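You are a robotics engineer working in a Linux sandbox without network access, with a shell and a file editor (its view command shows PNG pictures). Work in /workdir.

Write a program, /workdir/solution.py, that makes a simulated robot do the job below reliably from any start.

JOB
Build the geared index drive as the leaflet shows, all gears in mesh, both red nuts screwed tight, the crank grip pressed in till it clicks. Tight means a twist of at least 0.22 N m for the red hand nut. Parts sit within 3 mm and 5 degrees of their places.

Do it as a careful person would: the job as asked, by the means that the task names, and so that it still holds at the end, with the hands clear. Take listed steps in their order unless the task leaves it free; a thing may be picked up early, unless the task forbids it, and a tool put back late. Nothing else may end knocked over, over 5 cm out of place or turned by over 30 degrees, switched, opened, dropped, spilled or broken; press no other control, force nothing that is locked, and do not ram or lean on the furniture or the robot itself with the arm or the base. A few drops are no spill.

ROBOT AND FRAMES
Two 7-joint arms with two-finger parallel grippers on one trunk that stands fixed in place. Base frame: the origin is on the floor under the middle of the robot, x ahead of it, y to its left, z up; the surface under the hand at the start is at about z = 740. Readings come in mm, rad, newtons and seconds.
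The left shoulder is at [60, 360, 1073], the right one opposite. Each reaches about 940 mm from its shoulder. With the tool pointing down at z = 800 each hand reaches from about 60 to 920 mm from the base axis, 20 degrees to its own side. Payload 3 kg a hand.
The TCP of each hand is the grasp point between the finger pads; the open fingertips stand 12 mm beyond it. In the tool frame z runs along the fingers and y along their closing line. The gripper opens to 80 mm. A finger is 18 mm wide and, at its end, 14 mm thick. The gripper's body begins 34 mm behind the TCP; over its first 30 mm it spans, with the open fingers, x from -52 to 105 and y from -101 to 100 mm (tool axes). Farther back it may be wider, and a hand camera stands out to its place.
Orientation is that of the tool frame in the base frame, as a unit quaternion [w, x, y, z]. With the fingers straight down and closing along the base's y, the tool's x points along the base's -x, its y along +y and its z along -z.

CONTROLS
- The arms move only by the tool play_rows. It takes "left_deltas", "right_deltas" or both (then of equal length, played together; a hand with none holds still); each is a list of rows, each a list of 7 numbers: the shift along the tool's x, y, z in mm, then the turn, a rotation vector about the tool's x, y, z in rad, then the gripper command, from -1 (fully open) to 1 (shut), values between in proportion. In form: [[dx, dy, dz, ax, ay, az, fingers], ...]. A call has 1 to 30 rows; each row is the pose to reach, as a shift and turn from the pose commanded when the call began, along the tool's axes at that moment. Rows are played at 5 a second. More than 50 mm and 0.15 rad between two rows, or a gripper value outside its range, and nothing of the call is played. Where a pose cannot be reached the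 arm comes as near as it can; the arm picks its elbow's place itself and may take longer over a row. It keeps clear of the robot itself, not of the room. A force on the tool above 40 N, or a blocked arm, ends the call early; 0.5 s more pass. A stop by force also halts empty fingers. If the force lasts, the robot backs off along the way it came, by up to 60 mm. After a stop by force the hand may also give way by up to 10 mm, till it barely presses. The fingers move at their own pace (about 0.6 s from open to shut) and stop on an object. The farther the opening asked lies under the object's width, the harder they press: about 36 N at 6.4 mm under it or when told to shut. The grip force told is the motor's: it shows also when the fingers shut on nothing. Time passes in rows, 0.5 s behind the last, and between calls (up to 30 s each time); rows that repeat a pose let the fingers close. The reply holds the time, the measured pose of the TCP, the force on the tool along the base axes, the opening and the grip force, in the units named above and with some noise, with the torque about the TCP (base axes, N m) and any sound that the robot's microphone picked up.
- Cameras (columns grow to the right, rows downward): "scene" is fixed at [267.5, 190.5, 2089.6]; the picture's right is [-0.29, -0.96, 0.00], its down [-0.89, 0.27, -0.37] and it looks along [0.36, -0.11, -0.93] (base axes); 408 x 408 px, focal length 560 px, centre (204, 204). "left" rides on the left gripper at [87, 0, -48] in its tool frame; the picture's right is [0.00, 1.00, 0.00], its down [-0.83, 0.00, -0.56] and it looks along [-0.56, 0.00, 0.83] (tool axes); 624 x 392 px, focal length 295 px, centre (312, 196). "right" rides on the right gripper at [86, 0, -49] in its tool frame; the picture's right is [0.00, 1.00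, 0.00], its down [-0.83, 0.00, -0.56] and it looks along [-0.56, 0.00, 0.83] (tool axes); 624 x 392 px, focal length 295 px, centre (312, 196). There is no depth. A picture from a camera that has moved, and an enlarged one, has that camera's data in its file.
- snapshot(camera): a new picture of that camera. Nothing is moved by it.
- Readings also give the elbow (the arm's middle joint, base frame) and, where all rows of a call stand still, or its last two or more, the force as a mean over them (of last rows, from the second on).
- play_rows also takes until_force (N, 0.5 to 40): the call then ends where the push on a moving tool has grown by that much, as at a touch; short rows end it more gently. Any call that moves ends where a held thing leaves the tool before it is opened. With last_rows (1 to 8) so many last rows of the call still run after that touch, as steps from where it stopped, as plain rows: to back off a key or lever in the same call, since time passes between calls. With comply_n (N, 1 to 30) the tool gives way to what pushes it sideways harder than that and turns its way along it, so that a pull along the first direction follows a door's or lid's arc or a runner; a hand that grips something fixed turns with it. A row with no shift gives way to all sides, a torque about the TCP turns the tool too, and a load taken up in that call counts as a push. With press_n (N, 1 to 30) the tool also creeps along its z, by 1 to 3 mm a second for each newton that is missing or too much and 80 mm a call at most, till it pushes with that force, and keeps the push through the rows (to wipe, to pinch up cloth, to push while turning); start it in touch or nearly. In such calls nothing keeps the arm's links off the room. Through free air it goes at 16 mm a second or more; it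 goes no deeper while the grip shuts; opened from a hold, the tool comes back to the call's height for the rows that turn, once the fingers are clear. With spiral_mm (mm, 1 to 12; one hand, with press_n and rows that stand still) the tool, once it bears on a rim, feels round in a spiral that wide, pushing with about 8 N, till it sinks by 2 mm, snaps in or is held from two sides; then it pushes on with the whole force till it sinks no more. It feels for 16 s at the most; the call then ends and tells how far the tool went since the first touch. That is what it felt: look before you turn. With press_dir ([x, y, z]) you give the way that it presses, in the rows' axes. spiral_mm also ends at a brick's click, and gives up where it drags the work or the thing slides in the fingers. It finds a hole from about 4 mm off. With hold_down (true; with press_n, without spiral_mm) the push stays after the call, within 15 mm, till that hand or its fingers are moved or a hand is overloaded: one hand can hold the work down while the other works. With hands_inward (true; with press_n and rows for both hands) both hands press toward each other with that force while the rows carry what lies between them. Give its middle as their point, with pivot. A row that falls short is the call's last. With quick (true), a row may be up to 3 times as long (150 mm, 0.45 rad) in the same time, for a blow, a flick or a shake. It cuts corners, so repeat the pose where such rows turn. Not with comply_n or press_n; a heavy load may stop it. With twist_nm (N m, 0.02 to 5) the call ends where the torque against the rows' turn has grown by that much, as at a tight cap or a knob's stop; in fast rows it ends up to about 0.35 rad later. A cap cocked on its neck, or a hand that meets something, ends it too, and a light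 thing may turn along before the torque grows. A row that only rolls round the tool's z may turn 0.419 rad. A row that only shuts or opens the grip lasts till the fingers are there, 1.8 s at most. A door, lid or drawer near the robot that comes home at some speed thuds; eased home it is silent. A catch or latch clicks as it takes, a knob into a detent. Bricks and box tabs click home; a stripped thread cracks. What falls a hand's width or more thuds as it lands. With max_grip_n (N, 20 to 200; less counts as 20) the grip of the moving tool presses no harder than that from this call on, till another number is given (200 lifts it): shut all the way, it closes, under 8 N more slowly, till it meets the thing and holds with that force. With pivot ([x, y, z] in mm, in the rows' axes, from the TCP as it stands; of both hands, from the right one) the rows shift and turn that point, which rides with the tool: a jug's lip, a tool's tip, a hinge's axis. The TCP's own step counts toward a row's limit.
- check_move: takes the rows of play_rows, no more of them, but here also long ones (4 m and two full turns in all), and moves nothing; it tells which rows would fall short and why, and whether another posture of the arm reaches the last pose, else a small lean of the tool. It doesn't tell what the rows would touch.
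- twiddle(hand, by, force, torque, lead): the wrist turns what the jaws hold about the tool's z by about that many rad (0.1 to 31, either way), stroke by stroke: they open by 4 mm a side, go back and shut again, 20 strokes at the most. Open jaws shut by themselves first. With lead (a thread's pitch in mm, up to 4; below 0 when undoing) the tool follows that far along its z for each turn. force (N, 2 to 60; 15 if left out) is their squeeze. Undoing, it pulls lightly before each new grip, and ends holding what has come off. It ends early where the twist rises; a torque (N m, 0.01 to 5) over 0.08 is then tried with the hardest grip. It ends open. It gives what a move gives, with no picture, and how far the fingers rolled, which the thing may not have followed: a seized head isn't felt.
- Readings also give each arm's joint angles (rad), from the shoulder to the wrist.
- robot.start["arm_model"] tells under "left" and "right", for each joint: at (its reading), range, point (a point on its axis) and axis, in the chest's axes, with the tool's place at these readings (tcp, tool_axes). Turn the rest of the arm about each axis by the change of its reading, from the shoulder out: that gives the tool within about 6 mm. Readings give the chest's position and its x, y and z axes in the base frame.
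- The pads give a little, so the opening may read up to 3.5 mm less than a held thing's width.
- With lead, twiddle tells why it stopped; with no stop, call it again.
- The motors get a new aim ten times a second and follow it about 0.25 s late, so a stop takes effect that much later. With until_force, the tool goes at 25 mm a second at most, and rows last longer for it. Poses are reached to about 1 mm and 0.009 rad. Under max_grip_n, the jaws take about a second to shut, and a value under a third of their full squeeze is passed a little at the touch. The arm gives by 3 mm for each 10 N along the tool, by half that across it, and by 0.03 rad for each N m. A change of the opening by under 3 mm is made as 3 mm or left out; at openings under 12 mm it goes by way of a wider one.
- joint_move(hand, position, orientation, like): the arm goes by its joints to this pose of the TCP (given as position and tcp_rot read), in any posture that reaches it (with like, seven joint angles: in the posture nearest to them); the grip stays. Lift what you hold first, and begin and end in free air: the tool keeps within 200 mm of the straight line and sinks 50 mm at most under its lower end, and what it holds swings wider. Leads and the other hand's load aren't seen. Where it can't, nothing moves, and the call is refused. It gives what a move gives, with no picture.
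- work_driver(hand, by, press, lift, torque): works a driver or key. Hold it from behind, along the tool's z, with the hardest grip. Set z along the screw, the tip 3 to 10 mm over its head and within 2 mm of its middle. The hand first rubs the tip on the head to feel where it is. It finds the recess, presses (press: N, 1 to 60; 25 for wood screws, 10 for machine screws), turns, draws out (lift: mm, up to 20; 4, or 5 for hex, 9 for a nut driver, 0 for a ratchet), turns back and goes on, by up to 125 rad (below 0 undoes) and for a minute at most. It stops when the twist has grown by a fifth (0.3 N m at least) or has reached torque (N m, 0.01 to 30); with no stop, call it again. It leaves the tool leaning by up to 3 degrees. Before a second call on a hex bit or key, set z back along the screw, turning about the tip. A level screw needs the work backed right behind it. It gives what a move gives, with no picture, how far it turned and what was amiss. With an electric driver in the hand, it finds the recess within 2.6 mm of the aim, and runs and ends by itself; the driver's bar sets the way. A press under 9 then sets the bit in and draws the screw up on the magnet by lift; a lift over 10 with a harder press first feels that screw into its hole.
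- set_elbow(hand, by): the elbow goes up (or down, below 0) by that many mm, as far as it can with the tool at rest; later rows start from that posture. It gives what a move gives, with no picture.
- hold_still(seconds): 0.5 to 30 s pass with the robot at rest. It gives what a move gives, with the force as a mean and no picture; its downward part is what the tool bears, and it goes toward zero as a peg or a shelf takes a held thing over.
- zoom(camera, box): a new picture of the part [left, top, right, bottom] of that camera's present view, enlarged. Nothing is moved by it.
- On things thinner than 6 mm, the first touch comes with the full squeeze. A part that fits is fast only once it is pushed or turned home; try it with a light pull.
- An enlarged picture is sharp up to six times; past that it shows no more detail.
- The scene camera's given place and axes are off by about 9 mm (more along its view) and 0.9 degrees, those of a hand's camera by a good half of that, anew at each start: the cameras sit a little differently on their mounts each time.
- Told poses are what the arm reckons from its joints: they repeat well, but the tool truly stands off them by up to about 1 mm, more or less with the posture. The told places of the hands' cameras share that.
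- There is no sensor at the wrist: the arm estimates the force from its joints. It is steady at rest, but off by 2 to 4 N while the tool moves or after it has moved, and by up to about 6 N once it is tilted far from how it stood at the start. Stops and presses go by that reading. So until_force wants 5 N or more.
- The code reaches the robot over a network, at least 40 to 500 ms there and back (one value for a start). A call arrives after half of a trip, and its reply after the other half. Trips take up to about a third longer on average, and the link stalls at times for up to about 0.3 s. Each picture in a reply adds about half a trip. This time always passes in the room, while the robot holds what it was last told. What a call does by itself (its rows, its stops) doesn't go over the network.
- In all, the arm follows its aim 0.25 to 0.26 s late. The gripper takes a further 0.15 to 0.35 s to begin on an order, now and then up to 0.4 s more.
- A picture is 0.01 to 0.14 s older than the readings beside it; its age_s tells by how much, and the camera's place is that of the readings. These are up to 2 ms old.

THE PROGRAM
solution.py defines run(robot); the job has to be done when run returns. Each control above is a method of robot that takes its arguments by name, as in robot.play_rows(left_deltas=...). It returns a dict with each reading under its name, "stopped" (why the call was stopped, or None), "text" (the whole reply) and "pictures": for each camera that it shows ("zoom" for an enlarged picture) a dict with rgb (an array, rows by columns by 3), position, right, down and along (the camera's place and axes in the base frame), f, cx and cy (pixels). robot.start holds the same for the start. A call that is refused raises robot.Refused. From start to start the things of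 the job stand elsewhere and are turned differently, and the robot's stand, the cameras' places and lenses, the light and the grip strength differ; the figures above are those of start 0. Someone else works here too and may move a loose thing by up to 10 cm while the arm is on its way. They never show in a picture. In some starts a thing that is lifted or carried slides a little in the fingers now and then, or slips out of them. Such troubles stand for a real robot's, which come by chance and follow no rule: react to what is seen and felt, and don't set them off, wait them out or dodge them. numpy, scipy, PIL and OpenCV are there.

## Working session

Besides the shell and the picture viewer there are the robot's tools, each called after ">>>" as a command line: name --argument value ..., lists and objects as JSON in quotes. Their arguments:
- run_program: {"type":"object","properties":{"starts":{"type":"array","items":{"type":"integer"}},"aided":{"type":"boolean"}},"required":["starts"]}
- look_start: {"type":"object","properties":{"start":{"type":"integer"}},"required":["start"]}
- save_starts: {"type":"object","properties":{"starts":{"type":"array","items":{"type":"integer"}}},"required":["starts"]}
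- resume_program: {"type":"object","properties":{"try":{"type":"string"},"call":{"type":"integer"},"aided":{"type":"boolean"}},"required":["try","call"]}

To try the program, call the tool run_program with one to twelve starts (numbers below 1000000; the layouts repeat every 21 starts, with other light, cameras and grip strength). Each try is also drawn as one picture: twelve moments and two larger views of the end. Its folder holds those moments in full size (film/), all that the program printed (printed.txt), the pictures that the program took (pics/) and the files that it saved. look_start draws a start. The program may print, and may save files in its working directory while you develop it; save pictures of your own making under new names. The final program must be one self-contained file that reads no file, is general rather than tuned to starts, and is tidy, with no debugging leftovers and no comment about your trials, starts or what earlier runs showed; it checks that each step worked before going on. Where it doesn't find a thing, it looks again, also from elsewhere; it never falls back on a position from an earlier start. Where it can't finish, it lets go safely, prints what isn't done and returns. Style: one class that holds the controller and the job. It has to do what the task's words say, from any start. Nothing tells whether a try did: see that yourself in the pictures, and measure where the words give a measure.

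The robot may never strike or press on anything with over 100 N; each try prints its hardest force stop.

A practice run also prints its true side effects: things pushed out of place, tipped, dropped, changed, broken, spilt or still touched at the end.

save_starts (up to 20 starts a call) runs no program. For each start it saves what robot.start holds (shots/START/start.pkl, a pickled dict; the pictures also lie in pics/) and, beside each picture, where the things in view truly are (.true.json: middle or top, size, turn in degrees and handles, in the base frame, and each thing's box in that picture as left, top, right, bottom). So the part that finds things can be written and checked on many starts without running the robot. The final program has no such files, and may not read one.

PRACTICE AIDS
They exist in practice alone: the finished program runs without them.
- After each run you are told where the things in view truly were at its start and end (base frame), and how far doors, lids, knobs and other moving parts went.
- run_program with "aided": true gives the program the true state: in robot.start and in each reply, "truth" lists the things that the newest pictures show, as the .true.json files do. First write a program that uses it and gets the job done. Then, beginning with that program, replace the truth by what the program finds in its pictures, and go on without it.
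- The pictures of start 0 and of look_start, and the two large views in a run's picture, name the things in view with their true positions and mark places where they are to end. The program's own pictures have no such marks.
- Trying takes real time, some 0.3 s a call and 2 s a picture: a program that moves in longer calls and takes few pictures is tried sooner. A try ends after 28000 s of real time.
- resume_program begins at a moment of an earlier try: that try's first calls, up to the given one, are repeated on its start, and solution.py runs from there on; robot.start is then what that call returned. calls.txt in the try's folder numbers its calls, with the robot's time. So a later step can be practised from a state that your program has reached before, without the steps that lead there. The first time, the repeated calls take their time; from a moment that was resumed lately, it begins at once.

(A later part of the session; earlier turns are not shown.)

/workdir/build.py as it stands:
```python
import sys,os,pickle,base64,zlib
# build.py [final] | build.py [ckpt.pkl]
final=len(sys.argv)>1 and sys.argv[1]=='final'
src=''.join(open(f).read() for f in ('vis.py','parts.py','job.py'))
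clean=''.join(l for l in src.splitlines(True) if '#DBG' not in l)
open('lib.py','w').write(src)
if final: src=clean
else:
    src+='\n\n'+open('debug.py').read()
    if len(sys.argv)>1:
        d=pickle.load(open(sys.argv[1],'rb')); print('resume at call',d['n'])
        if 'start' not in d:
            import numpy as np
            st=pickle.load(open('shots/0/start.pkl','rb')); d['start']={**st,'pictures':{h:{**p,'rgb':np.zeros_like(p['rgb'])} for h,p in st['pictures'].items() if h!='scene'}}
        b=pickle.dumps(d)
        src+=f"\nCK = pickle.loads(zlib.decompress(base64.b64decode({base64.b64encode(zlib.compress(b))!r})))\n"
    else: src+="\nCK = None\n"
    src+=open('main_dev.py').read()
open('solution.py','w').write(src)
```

>>> run_program --starts '[21,22,23,24,25,26,27,28,29,30,31,32]' --aided true

```text
start 21: the program ran to its end; ended at 161 s after 100 calls; force stops 0; side effects: none; picture: runs/016_start21/film.png
truly, at the start (base frame, mm): short white spacer middle [655.0, 321.0, 753.0], turned -73.0 degrees; short white spacer middle [638.0, 378.0, 753.0], turned -73.0 degrees; tall blue spacer middle [620.0, 436.0, 759.0], turned -73.0 degrees; middle gear middle [644.0, -158.0, 752.0], turned -103.0 degrees; crank gear middle [895.0, 292.0, 760.0], turned -98.0 degrees; walnut pinion middle [648.0, -308.0, 746.0], turned -109.0 degrees; marked index gear middle [796.0, -334.0, 752.0], turned -88.0 degrees; beech pillar middle [717.0, 339.0, 771.0], turned -73.0 degrees; beech pillar middle [700.0, 397.0, 771.0], turned -73.0 degrees; cherry bridge middle [861.0, 22.0, 746.0], turned -91.0 degrees; crank arm middle [848.0, 401.0, 746.0], turned -87.0 degrees; red hand nut middle [765.0, -174.0, 749.0], turned -60.0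 degrees; red hand nut middle [828.0, -179.0, 749.0], turned -69.0 degrees; crank grip middle [683.0, 454.0, 771.0], turned -73.0 degrees; drive base middle [730.0, 70.0, 785.0], turned -90.0 degrees; peg board middle [668.0, 390.0, 751.0], turned -73.0 degrees
truly, at the end (base frame, mm): short white spacer middle [655.0, 321.0, 753.0], turned -73.0 degrees; short white spacer middle [638.0, 378.0, 753.0], turned -73.0 degrees; tall blue spacer middle [620.0, 436.0, 759.0], turned -73.0 degrees; middle gear middle [644.0, -158.0, 752.0], turned -103.0 degrees; crank gear middle [895.0, 292.0, 760.0], turned -98.0 degrees; walnut pinion middle [648.0, -308.0, 746.0], turned -109.0 degrees; marked index gear middle [796.0, -334.0, 752.0], turned -88.0 degrees; beech pillar middle [717.0, 339.0, 771.0], turned -73.0 degrees; beech pillar middle [700.0, 397.0, 771.0], turned -73.0 degrees; cherry bridge middle [861.0, 22.0, 746.0], turned -91.0 degrees; crank arm middle [848.0, 401.0, 746.0], turned -87.0 degrees; red hand nut middle [765.0, -174.0, 749.0], turned -60.0 degrees; red hand nut middle [828.0, -179.0, 749.0], turned -69.0 degrees; crank grip middle [683.0, 454.0, 771.0], turned -73.0 degrees; drive base middle [730.0, 70.0, 785.0], turned -90.0 degrees; peg board middle [668.0, 390.0, 751.0], turned -73.0 degrees

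start 22: the program ran to its end; ended at 162 s after 106 calls; force stops 0; side effects: none; picture: runs/016_start22/film.png
truly, at the start (base frame, mm): short white spacer middle [564.0, 281.0, 753.0], turned -95.0 degrees; short white spacer middle [569.0, 341.0, 753.0], turned -95.0 degrees; tall blue spacer middle [574.0, 401.0, 759.0], turned -95.0 degrees; middle gear middle [680.0, -161.0, 752.0], turned -79.0 degrees; crank gear middle [823.0, 317.0, 760.0], turned -86.0 degrees; walnut pinion middle [575.0, -316.0, 746.0], turned -94.0 degrees; marked index gear middle [811.0, -330.0, 752.0], turned -109.0 degrees; beech pillar middle [628.0, 276.0, 771.0], turned -95.0 degrees; beech pillar middle [633.0, 336.0, 771.0], turned -95.0 degrees; cherry bridge middle [865.0, 87.0, 746.0], turned -91.0 degrees; crank arm middle [761.0, 431.0, 746.0], turned -73.0 degrees; red hand nut middle [819.0, -124.0, 749.0], turned -72.0 degrees; red hand nut middle [801.0, -212.0, 749.0], turned -72.0 degrees; crank grip middle [638.0, 395.0, 771.0], turned -95.0 degrees; peg board middle [601.0, 341.0, 751.0], turned -95.0 degrees; drive base middle [730.0, 70.0, 785.0], turned -90.0 degrees
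truly, at the end (base frame, mm): short white spacer middle [564.0, 281.0, 753.0], turned -95.0 degrees; short white spacer middle [569.0, 341.0, 753.0], turned -95.0 degrees; tall blue spacer middle [574.0, 401.0, 759.0], turned -95.0 degrees; middle gear middle [680.0, -161.0, 752.0], turned -79.0 degrees; crank gear middle [823.0, 317.0, 760.0], turned -86.0 degrees; walnut pinion middle [575.0, -316.0, 746.0], turned -94.0 degrees; marked index gear middle [811.0, -330.0, 752.0], turned -109.0 degrees; beech pillar middle [628.0, 276.0, 771.0], turned -95.0 degrees; beech pillar middle [633.0, 336.0, 771.0], turned -95.0 degrees; cherry bridge middle [865.0, 87.0, 746.0], turned -91.0 degrees; crank arm middle [761.0, 431.0, 746.0], turned -73.0 degrees; red hand nut middle [819.0, -124.0, 749.0], turned -72.0 degrees; red hand nut middle [801.0, -212.0, 749.0], turned -72.0 degrees; crank grip middle [638.0, 395.0, 771.0], turned -95.0 degrees; drive base middle [730.0, 70.0, 785.0], turned -90.0 degrees; peg board middle [601.0, 341.0, 751.0], turned -95.0 degrees

start 23: the program ran to its end; ended at 164 s after 100 calls; force stops 0; side effects: none; picture: runs/016_start23/film.png
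truly, at the start (base frame, mm): short white spacer middle [588.0, 330.0, 753.0], turned -102.0 degrees; short white spacer middle [600.0, 389.0, 753.0], turned -102.0 degrees; tall blue spacer middle [612.0, 448.0, 759.0], turned -102.0 degrees; middle gear middle [608.0, -163.0, 752.0], turned -63.0 degrees; crank gear middle [787.0, 275.0, 760.0], turned -81.0 degrees; walnut pinion middle [636.0, -332.0, 746.0], turned -84.0 degrees; marked index gear middle [836.0, -289.0, 752.0], turned -101.0 degrees; beech pillar middle [652.0, 317.0, 771.0], turned -102.0 degrees; beech pillar middle [664.0, 376.0, 771.0], turned -102.0 degrees; cherry bridge middle [877.0, 42.0, 746.0], turned -87.0 degrees; crank arm middle [891.0, 386.0, 746.0], turned -100.0 degrees; red hand nut middle [717.0, -158.0, 749.0], turned -79.0 degrees; red hand nut middle [802.0, -146.0, 749.0], turned -128.0 degrees; crank grip middle [676.0, 434.0, 771.0], turned -102.0 degrees; drive base middle [730.0, 70.0, 785.0], turned -90.0 degrees; peg board middle [632.0, 385.0, 751.0], turned -102.0 degrees
truly, at the end (base frame, mm): short white spacer middle [588.0, 330.0, 753.0], turned -102.0 degrees; short white spacer middle [600.0, 389.0, 753.0], turned -102.0 degrees; tall blue spacer middle [612.0, 448.0, 759.0], turned -102.0 degrees; middle gear middle [608.0, -163.0, 752.0], turned -63.0 degrees; crank gear middle [787.0, 275.0, 760.0], turned -81.0 degrees; walnut pinion middle [636.0, -332.0, 746.0], turned -84.0 degrees; marked index gear middle [836.0, -289.0, 752.0], turned -101.0 degrees; beech pillar middle [652.0, 317.0, 771.0], turned -102.0 degrees; beech pillar middle [664.0, 376.0, 771.0], turned -102.0 degrees; cherry bridge middle [877.0, 42.0, 746.0], turned -87.0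 degrees; crank arm middle [891.0, 386.0, 746.0], turned -100.0 degrees; red hand nut middle [717.0, -158.0, 749.0], turned -79.0 degrees; red hand nut middle [802.0, -146.0, 749.0], turned -128.0 degrees; crank grip middle [676.0, 434.0, 771.0], turned -102.0 degrees; drive base middle [730.0, 70.0, 785.0], turned -90.0 degrees; peg board middle [632.0, 385.0, 751.0], turned -102.0 degrees

start 24: the program ran to its end; ended at 163 s after 100 calls; force stops 0; side effects: none; picture: runs/016_start24/film.png
truly, at the start (base frame, mm): short white spacer middle [594.0, 294.0, 753.0], turned -83.0 degrees; short white spacer middle [587.0, 354.0, 753.0], turned -83.0 degrees; tall blue spacer middle [580.0, 413.0, 759.0], turned -83.0 degrees; middle gear middle [685.0, -179.0, 752.0], turned -91.0 degrees; crank gear middle [795.0, 288.0, 760.0], turned -106.0 degrees; walnut pinion middle [684.0, -321.0, 746.0], turned -97.0 degrees; marked index gear middle [847.0, -304.0, 752.0], turned -79.0 degrees; beech pillar middle [659.0, 302.0, 771.0], turned -83.0 degrees; beech pillar middle [652.0, 361.0, 771.0], turned -83.0 degrees; cherry bridge middle [877.0, 83.0, 746.0], turned -82.0 degrees; crank arm middle [832.0, 421.0, 746.0], turned -104.0 degrees; red hand nut middle [864.0, -96.0, 749.0], turned -93.0 degrees; red hand nut middle [781.0, -158.0, 749.0], turned -91.0 degrees; crank grip middle [644.0, 421.0, 771.0], turned -83.0 degrees; peg board middle [619.0, 360.0, 751.0], turned -83.0 degrees; drive base middle [730.0, 70.0, 785.0], turned -90.0 degrees
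truly, at the end (base frame, mm): short white spacer middle [594.0, 294.0, 753.0], turned -83.0 degrees; short white spacer middle [587.0, 354.0, 753.0], turned -83.0 degrees; tall blue spacer middle [580.0, 413.0, 759.0], turned -83.0 degrees; middle gear middle [685.0, -179.0, 752.0], turned -91.0 degrees; crank gear middle [795.0, 288.0, 760.0], turned -106.0 degrees; walnut pinion middle [684.0, -321.0, 746.0], turned -97.0 degrees; marked index gear middle [847.0, -304.0, 752.0], turned -79.0 degrees; beech pillar middle [659.0, 302.0, 771.0], turned -83.0 degrees; beech pillar middle [652.0, 361.0, 771.0], turned -83.0 degrees; cherry bridge middle [877.0, 83.0, 746.0], turned -82.0 degrees; crank arm middle [832.0, 421.0, 746.0], turned -104.0 degrees; red hand nut middle [864.0, -96.0, 749.0], turned -93.0 degrees; red hand nut middle [781.0, -158.0, 749.0], turned -91.0 degrees; crank grip middle [644.0, 421.0, 771.0], turned -83.0 degrees; drive base middle [730.0, 70.0, 785.0], turned -90.0 degrees; peg board middle [619.0, 360.0, 751.0], turned -83.0 degrees

start 25: the program ran to its end; ended at 154 s after 100 calls; force stops 0; side effects: none; picture: runs/016_start25/film.png
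truly, at the start (base frame, mm): short white spacer middle [598.0, 309.0, 753.0], turned -94.0 degrees; short white spacer middle [603.0, 369.0, 753.0], turned -94.0 degrees; tall blue spacer middle [607.0, 428.0, 759.0], turned -94.0 degrees; middle gear middle [619.0, -166.0, 752.0], turned -48.0 degrees; crank gear middle [847.0, 312.0, 760.0], turned -63.0 degrees; walnut pinion middle [661.0, -315.0, 746.0], turned -78.0 degrees; marked index gear middle [834.0, -332.0, 752.0], turned -63.0 degrees; beech pillar middle [663.0, 304.0, 771.0], turned -94.0 degrees; beech pillar middle [668.0, 364.0, 771.0], turned -94.0 degrees; cherry bridge middle [865.0, 24.0, 746.0], turned -96.0 degrees; crank arm middle [815.0, 427.0, 746.0], turned -104.0 degrees; red hand nut middle [792.0, -119.0, 749.0], turned -78.0 degrees; red hand nut middle [861.0, -144.0, 749.0], turned -102.0 degrees; crank grip middle [672.0, 424.0, 771.0], turned -94.0 degrees; drive base middle [730.0, 70.0, 785.0], turned -90.0 degrees; peg board middle [635.0, 369.0, 751.0], turned -94.0 degrees
truly, at the end (base frame, mm): short white spacer middle [598.0, 309.0, 753.0], turned -94.0 degrees; short white spacer middle [603.0, 369.0, 753.0], turned -94.0 degrees; tall blue spacer middle [607.0, 428.0, 759.0], turned -94.0 degrees; middle gear middle [619.0, -166.0, 752.0], turned -48.0 degrees; crank gear middle [847.0, 312.0, 760.0], turned -63.0 degrees; walnut pinion middle [661.0, -315.0, 746.0], turned -78.0 degrees; marked index gear middle [834.0, -332.0, 752.0], turned -63.0 degrees; beech pillar middle [663.0, 304.0, 771.0], turned -94.0 degrees; beech pillar middle [668.0, 364.0, 771.0], turned -94.0 degrees; cherry bridge middle [865.0, 24.0, 746.0], turned -96.0 degrees; crank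 arm middle [815.0, 427.0, 746.0], turned -104.0 degrees; red hand nut middle [792.0, -119.0, 749.0], turned -78.0 degrees; red hand nut middle [861.0, -144.0, 749.0], turned -102.0 degrees; crank grip middle [672.0, 424.0, 771.0], turned -94.0 degrees; drive base middle [730.0, 70.0, 785.0], turned -90.0 degrees; peg board middle [635.0, 369.0, 751.0], turned -94.0 degrees

start 26: the program ran to its end; ended at 143 s after 100 calls; force stops 0; side effects: none; picture: runs/016_start26/film.png
truly, at the start (base frame, mm): short white spacer middle [606.0, 324.0, 753.0], turned -101.0 degrees; short white spacer middle [617.0, 383.0, 753.0], turned -101.0 degrees; tall blue spacer middle [628.0, 442.0, 759.0], turned -101.0 degrees; middle gear middle [618.0, -171.0, 752.0], turned -53.0 degrees; crank gear middle [799.0, 283.0, 760.0], turned -101.0 degrees; walnut pinion middle [713.0, -351.0, 746.0], turned -43.0 degrees; marked index gear middle [845.0, -309.0, 752.0], turned -85.0 degrees; beech pillar middle [670.0, 312.0, 771.0], turned -101.0 degrees; beech pillar middle [681.0, 371.0, 771.0], turned -101.0 degrees; cherry bridge middle [868.0, 36.0, 746.0], turned -90.0 degrees; crank arm middle [771.0, 413.0, 746.0], turned -78.0 degrees; red hand nut middle [725.0, -175.0, 749.0], turned -74.0 degrees; red hand nut middle [865.0, -134.0, 749.0], turned -60.0 degrees; crank grip middle [692.0, 430.0, 771.0], turned -101.0 degrees; peg board middle [650.0, 379.0, 751.0], turned -101.0 degrees; drive base middle [730.0, 70.0, 785.0], turned -90.0 degrees
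truly, at the end (base frame, mm): short white spacer middle [606.0, 324.0, 753.0], turned -101.0 degrees; short white spacer middle [617.0, 383.0, 753.0], turned -101.0 degrees; tall blue spacer middle [628.0, 442.0, 759.0], turned -101.0 degrees; middle gear middle [618.0, -171.0, 752.0], turned -53.0 degrees; crank gear middle [799.0, 283.0, 760.0], turned -101.0 degrees; walnut pinion middle [713.0, -351.0, 746.0], turned -43.0 degrees; marked index gear middle [845.0, -309.0, 752.0], turned -85.0 degrees; beech pillar middle [670.0, 312.0, 771.0], turned -101.0 degrees; beech pillar middle [681.0, 371.0, 771.0], turned -101.0 degrees; cherry bridge middle [868.0, 36.0, 746.0], turned -90.0 degrees; crank arm middle [771.0, 413.0, 746.0], turned -78.0 degrees; red hand nut middle [725.0, -175.0, 749.0], turned -74.0 degrees; red hand nut middle [865.0, -134.0, 749.0], turned -60.0 degrees; crank grip middle [692.0, 430.0, 771.0], turned -101.0 degrees; drive base middle [730.0, 70.0, 785.0], turned -90.0 degrees; peg board middle [650.0, 379.0, 751.0], turned -101.0 degrees

start 27: the program ran to its end; ended at 136 s after 100 calls; force stops 0; side effects: none; picture: runs/016_start27/film.png
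truly, at the start (base frame, mm): short white spacer middle [667.0, 274.0, 753.0], turned -79.0 degrees; short white spacer middle [655.0, 333.0, 753.0], turned -79.0 degrees; tall blue spacer middle [644.0, 392.0, 759.0], turned -79.0 degrees; middle gear middle [673.0, -153.0, 752.0], turned -99.0 degrees; crank gear middle [820.0, 312.0, 760.0], turned -88.0 degrees; walnut pinion middle [668.0, -305.0, 746.0], turned -69.0 degrees; marked index gear middle [818.0, -328.0, 752.0], turned -111.0 degrees; beech pillar middle [731.0, 287.0, 771.0], turned -79.0 degrees; beech pillar middle [719.0, 346.0, 771.0], turned -79.0 degrees; cherry bridge middle [896.0, 157.0, 746.0], turned -85.0 degrees; crank arm middle [826.0, 405.0, 746.0], turned -116.0 degrees; red hand nut middle [810.0, -194.0, 749.0], turned -122.0 degrees; red hand nut middle [888.0, -95.0, 749.0], turned -68.0 degrees; crank grip middle [707.0, 404.0, 771.0], turned -79.0 degrees; peg board middle [687.0, 342.0, 751.0], turned -79.0 degrees; drive base middle [730.0, 70.0, 785.0], turned -90.0 degrees
truly, at the end (base frame, mm): short white spacer middle [667.0, 274.0, 753.0], turned -79.0 degrees; short white spacer middle [655.0, 333.0, 753.0], turned -79.0 degrees; tall blue spacer middle [644.0, 392.0, 759.0], turned -79.0 degrees; middle gear middle [673.0, -153.0, 752.0], turned -99.0 degrees; crank gear middle [820.0, 312.0, 760.0], turned -88.0 degrees; walnut pinion middle [668.0, -305.0, 746.0], turned -69.0 degrees; marked index gear middle [818.0, -328.0, 752.0], turned -111.0 degrees; beech pillar middle [731.0, 287.0, 771.0], turned -79.0 degrees; beech pillar middle [719.0, 346.0, 771.0], turned -79.0 degrees; cherry bridge middle [896.0, 157.0, 746.0], turned -85.0 degrees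; crank arm middle [826.0, 405.0, 746.0], turned -116.0 degrees; red hand nut middle [810.0, -194.0, 749.0], turned -122.0 degrees; red hand nut middle [888.0, -95.0, 749.0], turned -68.0 degrees; crank grip middle [707.0, 404.0, 771.0], turned -79.0 degrees; drive base middle [730.0, 70.0, 785.0], turned -90.0 degrees; peg board middle [687.0, 342.0, 751.0], turned -79.0 degrees

start 28: the program ran to its end; ended at 156 s after 100 calls; force stops 0; side effects: none; picture: runs/016_start28/film.png
truly, at the start (base frame, mm): short white spacer middle [564.0, 280.0, 753.0], turned -94.0 degrees; short white spacer middle [568.0, 339.0, 753.0], turned -94.0 degrees; tall blue spacer middle [572.0, 399.0, 759.0], turned -94.0 degrees; middle gear middle [680.0, -174.0, 752.0], turned -75.0 degrees; crank gear middle [748.0, 310.0, 760.0], turned -107.0 degrees; walnut pinion middle [605.0, -295.0, 746.0], turned -110.0 degrees; marked index gear middle [833.0, -306.0, 752.0], turned -87.0 degrees; beech pillar middle [628.0, 275.0, 771.0], turned -94.0 degrees; beech pillar middle [633.0, 335.0, 771.0], turned -94.0 degrees; cherry bridge middle [880.0, 57.0, 746.0], turned -99.0 degrees; crank arm middle [776.0, 411.0, 746.0], turned -104.0 degrees; red hand nut middle [781.0, -160.0, 749.0], turned -87.0 degrees; red hand nut middle [874.0, -135.0, 749.0], turned -94.0 degrees; crank grip middle [637.0, 394.0, 771.0], turned -94.0 degrees; peg board middle [601.0, 339.0, 751.0], turned -94.0 degrees; drive base middle [730.0, 70.0, 785.0], turned -90.0 degrees
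truly, at the end (base frame, mm): short white spacer middle [564.0, 280.0, 753.0], turned -94.0 degrees; short white spacer middle [568.0, 339.0, 753.0], turned -94.0 degrees; tall blue spacer middle [572.0, 399.0, 759.0], turned -94.0 degrees; middle gear middle [680.0, -174.0, 752.0], turned -75.0 degrees; crank gear middle [748.0, 310.0, 760.0], turned -107.0 degrees; walnut pinion middle [605.0, -295.0, 746.0], turned -110.0 degrees; marked index gear middle [833.0, -306.0, 752.0], turned -87.0 degrees; beech pillar middle [628.0, 275.0, 771.0], turned -94.0 degrees; beech pillar middle [633.0, 335.0, 771.0], turned -94.0 degrees; cherry bridge middle [880.0, 57.0, 746.0], turned -99.0 degrees; crank arm middle [776.0, 411.0, 746.0], turned -104.0 degrees; red hand nut middle [781.0, -160.0, 749.0], turned -87.0 degrees; red hand nut middle [874.0, -135.0, 749.0], turned -94.0 degrees; crank grip middle [637.0, 394.0, 771.0], turned -94.0 degrees; drive base middle [730.0, 70.0, 785.0], turned -90.0 degrees; peg board middle [601.0, 339.0, 751.0], turned -94.0 degrees

start 29: the program ran to its end; ended at 144 s after 100 calls; force stops 0; side effects: none; picture: runs/016_start29/film.png
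truly, at the start (base frame, mm): short white spacer middle [617.0, 318.0, 753.0], turned -77.0 degrees; short white spacer middle [603.0, 377.0, 753.0], turned -77.0 degrees; tall blue spacer middle [589.0, 435.0, 759.0], turned -77.0 degrees; middle gear middle [653.0, -199.0, 752.0], turned -82.0 degrees; crank gear middle [829.0, 291.0, 760.0], turned -89.0 degrees; walnut pinion middle [696.0, -347.0, 746.0], turned -85.0 degrees; marked index gear middle [810.0, -310.0, 752.0], turned -86.0 degrees; beech pillar middle [680.0, 333.0, 771.0], turned -77.0 degrees; beech pillar middle [666.0, 392.0, 771.0], turned -77.0 degrees; cherry bridge middle [896.0, 81.0, 746.0], turned -98.0 degrees; crank arm middle [932.0, 321.0, 746.0], turned -68.0 degrees; red hand nut middle [820.0, -181.0, 749.0], turned -83.0 degrees; red hand nut middle [745.0, -194.0, 749.0], turned -89.0 degrees; crank grip middle [652.0, 450.0, 771.0], turned -77.0 degrees; peg board middle [634.0, 387.0, 751.0], turned -77.0 degrees; drive base middle [730.0, 70.0, 785.0], turned -90.0 degrees
truly, at the end (base frame, mm): short white spacer middle [617.0, 318.0, 753.0], turned -77.0 degrees; short white spacer middle [603.0, 377.0, 753.0], turned -77.0 degrees; tall blue spacer middle [589.0, 435.0, 759.0], turned -77.0 degrees; middle gear middle [653.0, -199.0, 752.0], turned -82.0 degrees; crank gear middle [829.0, 291.0, 760.0], turned -89.0 degrees; walnut pinion middle [696.0, -347.0, 746.0], turned -85.0 degrees; marked index gear middle [810.0, -310.0, 752.0], turned -86.0 degrees; beech pillar middle [680.0, 333.0, 771.0], turned -77.0 degrees; beech pillar middle [666.0, 392.0, 771.0], turned -77.0 degrees; cherry bridge middle [896.0, 81.0, 746.0], turned -98.0 degrees; crank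 arm middle [932.0, 321.0, 746.0], turned -68.0 degrees; red hand nut middle [820.0, -181.0, 749.0], turned -83.0 degrees; red hand nut middle [745.0, -194.0, 749.0], turned -89.0 degrees; crank grip middle [652.0, 450.0, 771.0], turned -77.0 degrees; drive base middle [730.0, 70.0, 785.0], turned -90.0 degrees; peg board middle [634.0, 387.0, 751.0], turned -77.0 degrees

start 30: the program ran to its end; ended at 140 s after 100 calls; force stops 0; side effects: none; picture: runs/016_start30/film.png
truly, at the start (base frame, mm): short white spacer middle [627.0, 318.0, 753.0], turned -85.0 degrees; short white spacer middle [622.0, 378.0, 753.0], turned -85.0 degrees; tall blue spacer middle [617.0, 437.0, 759.0], turned -85.0 degrees; middle gear middle [684.0, -169.0, 752.0], turned -83.0 degrees; crank gear middle [888.0, 295.0, 760.0], turned -72.0 degrees; walnut pinion middle [687.0, -317.0, 746.0], turned -97.0 degrees; marked index gear middle [826.0, -282.0, 752.0], turned -89.0 degrees; beech pillar middle [692.0, 323.0, 771.0], turned -85.0 degrees; beech pillar middle [687.0, 383.0, 771.0], turned -85.0 degrees; cherry bridge middle [866.0, 97.0, 746.0], turned -83.0 degrees; crank arm middle [788.0, 356.0, 746.0], turned -114.0 degrees; red hand nut middle [856.0, -96.0, 749.0], turned -72.0 degrees; red hand nut middle [827.0, -172.0, 749.0], turned -85.0 degrees; crank grip middle [682.0, 443.0, 771.0], turned -85.0 degrees; peg board middle [654.0, 383.0, 751.0], turned -85.0 degrees; drive base middle [730.0, 70.0, 785.0], turned -90.0 degrees
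truly, at the end (base frame, mm): short white spacer middle [627.0, 318.0, 753.0], turned -85.0 degrees; short white spacer middle [622.0, 378.0, 753.0], turned -85.0 degrees; tall blue spacer middle [617.0, 437.0, 759.0], turned -85.0 degrees; middle gear middle [684.0, -169.0, 752.0], turned -83.0 degrees; crank gear middle [888.0, 295.0, 760.0], turned -72.0 degrees; walnut pinion middle [687.0, -317.0, 746.0], turned -97.0 degrees; marked index gear middle [826.0, -282.0, 752.0], turned -89.0 degrees; beech pillar middle [692.0, 323.0, 771.0], turned -85.0 degrees; beech pillar middle [687.0, 383.0, 771.0], turned -85.0 degrees; cherry bridge middle [866.0, 97.0, 746.0], turned -83.0 degrees; crank arm middle [788.0, 356.0, 746.0], turned -114.0 degrees; red hand nut middle [856.0, -96.0, 749.0], turned -72.0 degrees; red hand nut middle [827.0, -172.0, 749.0], turned -85.0 degrees; crank grip middle [682.0, 443.0, 771.0], turned -85.0 degrees; drive base middle [730.0, 70.0, 785.0], turned -90.0 degrees; peg board middle [654.0, 383.0, 751.0], turned -85.0 degrees

start 31: the program ran to its end; ended at 175 s after 100 calls; force stops 0; side effects: none; picture: runs/016_start31/film.png
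truly, at the start (base frame, mm): short white spacer middle [668.0, 274.0, 753.0], turned -87.0 degrees; short white spacer middle [665.0, 334.0, 753.0], turned -87.0 degrees; tall blue spacer middle [661.0, 394.0, 759.0], turned -87.0 degrees; middle gear middle [660.0, -148.0, 752.0], turned -90.0 degrees; crank gear middle [875.0, 225.0, 760.0], turned -64.0 degrees; walnut pinion middle [640.0, -265.0, 746.0], turned -72.0 degrees; marked index gear middle [855.0, -301.0, 752.0], turned -83.0 degrees; beech pillar middle [733.0, 277.0, 771.0], turned -87.0 degrees; beech pillar middle [730.0, 337.0, 771.0], turned -87.0 degrees; cherry bridge middle [863.0, 38.0, 746.0], turned -85.0 degrees; crank arm middle [808.0, 411.0, 746.0], turned -90.0 degrees; red hand nut middle [818.0, -171.0, 749.0], turned -105.0 degrees; red hand nut middle [749.0, -116.0, 749.0], turned -76.0 degrees; crank grip middle [726.0, 397.0, 771.0], turned -87.0 degrees; peg board middle [697.0, 338.0, 751.0], turned -87.0 degrees; drive base middle [730.0, 70.0, 785.0], turned -90.0 degrees
truly, at the end (base frame, mm): short white spacer middle [668.0, 274.0, 753.0], turned -87.0 degrees; short white spacer middle [665.0, 334.0, 753.0], turned -87.0 degrees; tall blue spacer middle [661.0, 394.0, 759.0], turned -87.0 degrees; middle gear middle [660.0, -148.0, 752.0], turned -90.0 degrees; crank gear middle [875.0, 225.0, 760.0], turned -64.0 degrees; walnut pinion middle [640.0, -265.0, 746.0], turned -72.0 degrees; marked index gear middle [855.0, -301.0, 752.0], turned -83.0 degrees; beech pillar middle [733.0, 277.0, 771.0], turned -87.0 degrees; beech pillar middle [730.0, 337.0, 771.0], turned -87.0 degrees; cherry bridge middle [863.0, 38.0, 746.0], turned -85.0 degrees; crank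 arm middle [808.0, 411.0, 746.0], turned -90.0 degrees; red hand nut middle [818.0, -171.0, 749.0], turned -105.0 degrees; red hand nut middle [749.0, -116.0, 749.0], turned -76.0 degrees; crank grip middle [726.0, 397.0, 771.0], turned -87.0 degrees; drive base middle [730.0, 70.0, 785.0], turned -90.0 degrees; peg board middle [697.0, 338.0, 751.0], turned -87.0 degrees

start 32: the program ran to its end; ended at 144 s after 100 calls; force stops 0; side effects: none; picture: runs/016_start32/film.png
truly, at the start (base frame, mm): short white spacer middle [620.0, 305.0, 753.0], turned -103.0 degrees; short white spacer middle [634.0, 363.0, 753.0], turned -103.0 degrees; tall blue spacer middle [648.0, 422.0, 759.0], turned -103.0 degrees; middle gear middle [644.0, -178.0, 752.0], turned -50.0 degrees; crank gear middle [841.0, 310.0, 760.0], turned -59.0 degrees; walnut pinion middle [643.0, -309.0, 746.0], turned -53.0 degrees; marked index gear middle [791.0, -312.0, 752.0], turned -85.0 degrees; beech pillar middle [683.0, 290.0, 771.0], turned -103.0 degrees; beech pillar middle [697.0, 348.0, 771.0], turned -103.0 degrees; cherry bridge middle [862.0, 100.0, 746.0], turned -90.0 degrees; crank arm middle [849.0, 396.0, 746.0], turned -70.0 degrees; red hand nut middle [757.0, -187.0, 749.0], turned -106.0 degrees; red hand nut middle [863.0, -109.0, 749.0], turned -101.0 degrees; crank grip middle [711.0, 407.0, 771.0], turned -103.0 degrees; peg board middle [666.0, 358.0, 751.0], turned -103.0 degrees; drive base middle [730.0, 70.0, 785.0], turned -90.0 degrees
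truly, at the end (base frame, mm): short white spacer middle [620.0, 305.0, 753.0], turned -103.0 degrees; short white spacer middle [634.0, 363.0, 753.0], turned -103.0 degrees; tall blue spacer middle [648.0, 422.0, 759.0], turned -103.0 degrees; middle gear middle [644.0, -178.0, 752.0], turned -50.0 degrees; crank gear middle [841.0, 310.0, 760.0], turned -59.0 degrees; walnut pinion middle [643.0, -309.0, 746.0], turned -53.0 degrees; marked index gear middle [791.0, -312.0, 752.0], turned -85.0 degrees; beech pillar middle [683.0, 290.0, 771.0], turned -103.0 degrees; beech pillar middle [697.0, 348.0, 771.0], turned -103.0 degrees; cherry bridge middle [862.0, 100.0, 746.0], turned -90.0 degrees; crank arm middle [849.0, 396.0, 746.0], turned -70.0 degrees; red hand nut middle [757.0, -187.0, 749.0], turned -106.0 degrees; red hand nut middle [863.0, -109.0, 749.0], turned -101.0 degrees; crank grip middle [711.0, 407.0, 771.0], turned -103.0 degrees; drive base middle [730.0, 70.0, 785.0], turned -90.0 degrees; peg board middle [666.0, 358.0, 751.0], turned -103.0 degrees
```

```bash
cd /workdir; for d in runs/016_*; do ls -l --time-style=full-iso $d/{solution.py,log.txt} | awk '{printf "%s ", substr($7,1,8)}'; echo $d; done; grep -h DYN runs/016_start2[12]/log.txt | cut -c1-150
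```

```text
13:23:28 13:20:59 runs/016_start21
13:23:38 13:20:59 runs/016_start22
13:23:39 13:21:18 runs/016_start23
13:23:41 13:21:19 runs/016_start24
13:23:27 13:20:59 runs/016_start25
13:23:43 13:21:40 runs/016_start26
13:23:45 13:21:43 runs/016_start27
13:23:26 13:20:58 runs/016_start28
13:23:48 13:21:43 runs/016_start29
13:23:46 13:21:43 runs/016_start30
13:23:49 13:21:18 runs/016_start31
13:23:31 13:21:18 runs/016_start32
DYN arrive [0.0, -0.9, 0.9] [0.19, -0.17, -0.31] [0.314, 0.73, 0.038, 1.381, -0.035, 1.03, -0.143]
DYN hold [-0.8, -0.6, 0.5] [0.03, -0.36, -0.17] [0.314, 0.724, 0.04, 1.391, -0.033, 1.021, -0.143]
DYN hold [-0.8, -0.6, 0.5] [0.03, -0.36, -0.17] [0.314, 0.724, 0.04, 1.391, -0.033, 1.021, -0.143]
DYN hold [-0.8, -0.6, 0.5] [0.03, -0.36, -0.17] [0.314, 0.724, 0.04, 1.391, -0.033, 1.021, -0.143]
DYN step [0.1, 0.2, 0.1] [0.09, 0.33, -0.17] [0.311, 0.74, 0.042, 1.374, -0.031, 1.035, -0.147]
DYN step [0.0, 0.3, -0.2] [-0.36, -0.03, 0.41] [0.309, 0.74, 0.042, 1.388, -0.026, 1.012, -0.141]
DYN hold [-0.1, 0.2, -0.3] [-0.36, -0.03, 0.41] [0.309, 0.74, 0.042, 1.388, -0.026, 1.012, -0.141]
DYN step [0.4, -0.5, -0.2] [0.47, -0.0, -0.17] [0.316, 0.75, 0.037, 1.377, -0.038, 1.016, -0.141]
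DYN step [-0.4, 0.5, 0.2] [-0.36, -0.03, -0.17] [0.307, 0.749, 0.044, 1.393, -0.028, 0.998, -0.148]
DYN hold [-0.5, 0.4, 0.2] [-0.36, -0.03, -0.17] [0.307, 0.749, 0.044, 1.393, -0.028, 0.998, -0.148]
DYN step [0.3, -0.7, 0.6] [0.47, -0.0, -0.17] [0.316, 0.759, 0.037, 1.382, -0.038, 1.004, -0.14]
DYN plain [0.3, -0.3, 0.5] [0.47, -0.0, -0.17] [0.316, 0.764, 0.037, 1.382, -0.038, 0.997, -0.14]
DYN plain [0.4, -0.5, 0.3] [0.47, -0.0, -0.17] [0.316, 0.771, 0.037, 1.384, -0.038, 0.99, -0.14]
DYN plain [0.3, -0.7, 0.5] [0.47, -0.0, -0.17] [0.316, 0.777, 0.037, 1.384, -0.038, 0.983, -0.14]
DYN arrive [-0.4, 0.4, -0.4] [-0.44, -0.18, 0.42] [0.41, 0.504, -0.101, 1.766, 0.073, 0.869, 0.581]
DYN hold [-0.3, 0.7, -0.8] [-0.45, -0.07, 0.19] [0.41, 0.506, -0.101, 1.766, 0.073, 0.869, 0.578]
DYN hold [-0.3, 0.7, -0.8] [-0.45, -0.07, 0.19] [0.41, 0.506, -0.101, 1.766, 0.073, 0.869, 0.578]
DYN hold [-0.3, 0.7, -0.8] [-0.32, -0.16, 0.19] [0.41, 0.506, -0.101, 1.766, 0.073, 0.869, 0.578]
DYN step [0.5, -0.5, 0.2] [-0.03, 0.23, 0.19] [0.412, 0.517, -0.101, 1.756, 0.068, 0.876, 0.583]
DYN step [-0.2, 0.1, 0.2] [0.24, -0.08, -0.28] [0.415, 0.518, -0.103, 1.765, 0.061, 0.862, 0.579]
DYN hold [-0.2, 0.1, 0.2] [0.24, -0.08, -0.28] [0.415, 0.518, -0.103, 1.765, 0.061, 0.862, 0.579]
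DYN step [-0.1, -0.3, 0.0] [-0.23, -0.03, -0.05] [0.41, 0.525, -0.099, 1.766, 0.07, 0.85, 0.579]
DYN step [0.1, 0.9, -0.3] [-0.23, -0.03, -0.05] [0.408, 0.531, -0.099, 1.768, 0.072, 0.843, 0.576]
DYN hold [0.1, 0.8, -0.1] [-0.23, -0.03, -0.05] [0.408, 0.531, -0.099, 1.77, 0.072, 0.843, 0.576]
DYN step [-0.3, -0.3, -0.2] [0.08, 0.24, 0.06] [0.412, 0.541, -0.099, 1.763, 0.066, 0.846, 0.581]
DYN plain [-0.1, -0.5, -0.2] [0.08, 0.24, 0.06] [0.412, 0.548, -0.099, 1.763, 0.068, 0.841, 0.581]
DYN plain [0.0, -0.6, -0.1] [0.08, 0.24, 0.06] [0.412, 0.553, -0.098, 1.763, 0.068, 0.833, 0.581]
DYN plain [-0.1, -0.7, 0.1] [0.08, 0.24, 0.06] [0.41, 0.56, -0.098, 1.763, 0.07, 0.826, 0.581]
DYN arrive [0.6, 0.7, 0.9] [-0.3, 0.2, 0.16] [0.234, 0.737, 0.141, 1.374, -0.103, 1.038, -0.106]
DYN hold [0.1, 0.5, 1.0] [-0.47, 0.0, 0.27] [0.234, 0.733, 0.143, 1.381, -0.101, 1.033, -0.105]
DYN hold [0.1, 0.5, 1.0] [-0.47, 0.0, 0.27] [0.234, 0.733, 0.143, 1.381, -0.101, 1.033, -0.105]
DYN hold [0.1, 0.5, 1.0] [-0.47, 0.0, 0.27] [0.234, 0.733, 0.143, 1.381, -0.101, 1.033, -0.105]
DYN step [-0.1, 0.1, -0.2] [0.14, 0.08, -0.31] [0.239, 0.744, 0.138, 1.375, -0.112, 1.035, -0.105]
DYN step [0.1, 0.3, 0.3] [0.28, 0.17, -0.31] [0.239, 0.749, 0.138, 1.377, -0.112, 1.028, -0.105]
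DYN hold [0.2, 0.2, 0.5] [0.14, 0.08, -0.31] [0.239, 0.747, 0.138, 1.377, -0.112, 1.028, -0.105]
DYN step [-0.4, -0.3, -0.1] [-0.09, -0.33, 0.27] [0.239, 0.747, 0.136, 1.391, -0.11, 1.005, -0.096]
DYN step [-0.1, -0.6, -0.4] [0.28, 0.17, 0.27] [0.243, 0.759, 0.134, 1.381, -0.112, 1.014, -0.094]
DYN hold [0.0, -0.6, 0.0] [0.28, 0.17, 0.3] [0.243, 0.759, 0.134, 1.381, -0.112, 1.014, -0.094]
DYN step [0.4, 0.5, 0.4] [-0.06, -0.22, -0.31] [0.237, 0.759, 0.138, 1.391, -0.113, 0.995, -0.105]
DYN plain [0.2, 0.6, -0.1] [-0.06, -0.22, -0.31] [0.237, 0.764, 0.136, 1.393, -0.113, 0.988, -0.105]
DYN plain [0.2, 0.7, -0.5] [-0.06, -0.22, -0.31] [0.239, 0.771, 0.136, 1.395, -0.113, 0.979, -0.105]
DYN plain [0.3, 0.4, 0.2] [-0.06, -0.22, -0.31] [0.239, 0.777, 0.136, 1.395, -0.115, 0.974, -0.105]
DYN arrive [-0.5, -0.2, -0.3] [-0.24, 0.08, 0.42] [0.321, 0.504, 0.002, 1.765, 0.005, 0.873, 0.625]
DYN hold [-0.4, 0.1, -0.3] [-0.24, 0.08, 0.19] [0.319, 0.504, 0.002, 1.761, 0.005, 0.876, 0.621]
DYN hold [-0.4, 0.1, -0.3] [-0.24, 0.08, 0.19] [0.319, 0.504, 0.002, 1.761, 0.005, 0.876, 0.621]
DYN hold [-0.4, 0.1, -0.3] [-0.24, 0.08, 0.19] [0.319, 0.504, 0.002, 1.761, 0.005, 0.876, 0.621]
DYN step [-0.1, -0.3, -0.2] [-0.24, 0.08, 0.19] [0.319, 0.513, 0.002, 1.761, 0.005, 0.869, 0.621]
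DYN step [0.1, 0.0, 0.2] [0.42, 0.3, -0.28] [0.325, 0.52, -0.002, 1.756, -0.007, 0.873, 0.623]
DYN hold [0.2, 0.0, 0.3] [0.42, 0.3, -0.28] [0.325, 0.52, -0.002, 1.756, -0.007, 0.871, 0.623]
DYN step [0.5, -0.2, -0.7] [0.16, -0.32, 0.19] [0.325, 0.524, -0.002, 1.766, -0.003, 0.848, 0.63]
DYN step [-0.1, 0.0, 0.8] [-0.24, 0.08, -0.28] [0.318, 0.527, 0.003, 1.766, 0.003, 0.846, 0.614]
DYN hold [0.0, 0.0, 1.0] [-0.24, 0.08, -0.28] [0.318, 0.527, 0.003, 1.766, 0.003, 0.846, 0.614]
DYN step [-0.9, 0.3, -0.5] [-0.24, 0.08, 0.17] [0.319, 0.534, 0.002, 1.773, 0.005, 0.834, 0.621]
DYN plain [-0.7, 0.3, -0.5] [-0.24, 0.08, 0.17] [0.319, 0.541, 0.002, 1.773, 0.005, 0.827, 0.621]
DYN plain [-0.3, 0.0, -0.3] [-0.24, 0.08, 0.17] [0.319, 0.546, 0.002, 1.773, 0.005, 0.82, 0.621]
DYN plain [-0.4, 0.2, 0.0] [-0.24, 0.08, 0.17] [0.319, 0.553, 0.002, 1.773, 0.005, 0.813, 0.621]
```

```bash
cd /workdir && ls && wc -l vis.py parts.py job.py debug.py build.py devtools.py
```

```text
build.py
cal0.pkl
debug.py
devtools.py
ed.py
explore_lib.py
job.py
job_v1.py
lg.sh
lib.py
main_dev.py
main_std.py
mont.py
parts.py
pics
runs
shots
showlog.py
solution.py
start0
t1.py
t10.py
t11.py
t12.py
t13.py
t14.py
t15.py
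t16.py
t2.py
t3.py
t4.py
t5.py
t6.py
t7.py
t8.py
t9.py
vis.py
  258 vis.py
  219 parts.py
 1028 job.py
   72 debug.py
   19 build.py
   77 devtools.py
 1673 total
```

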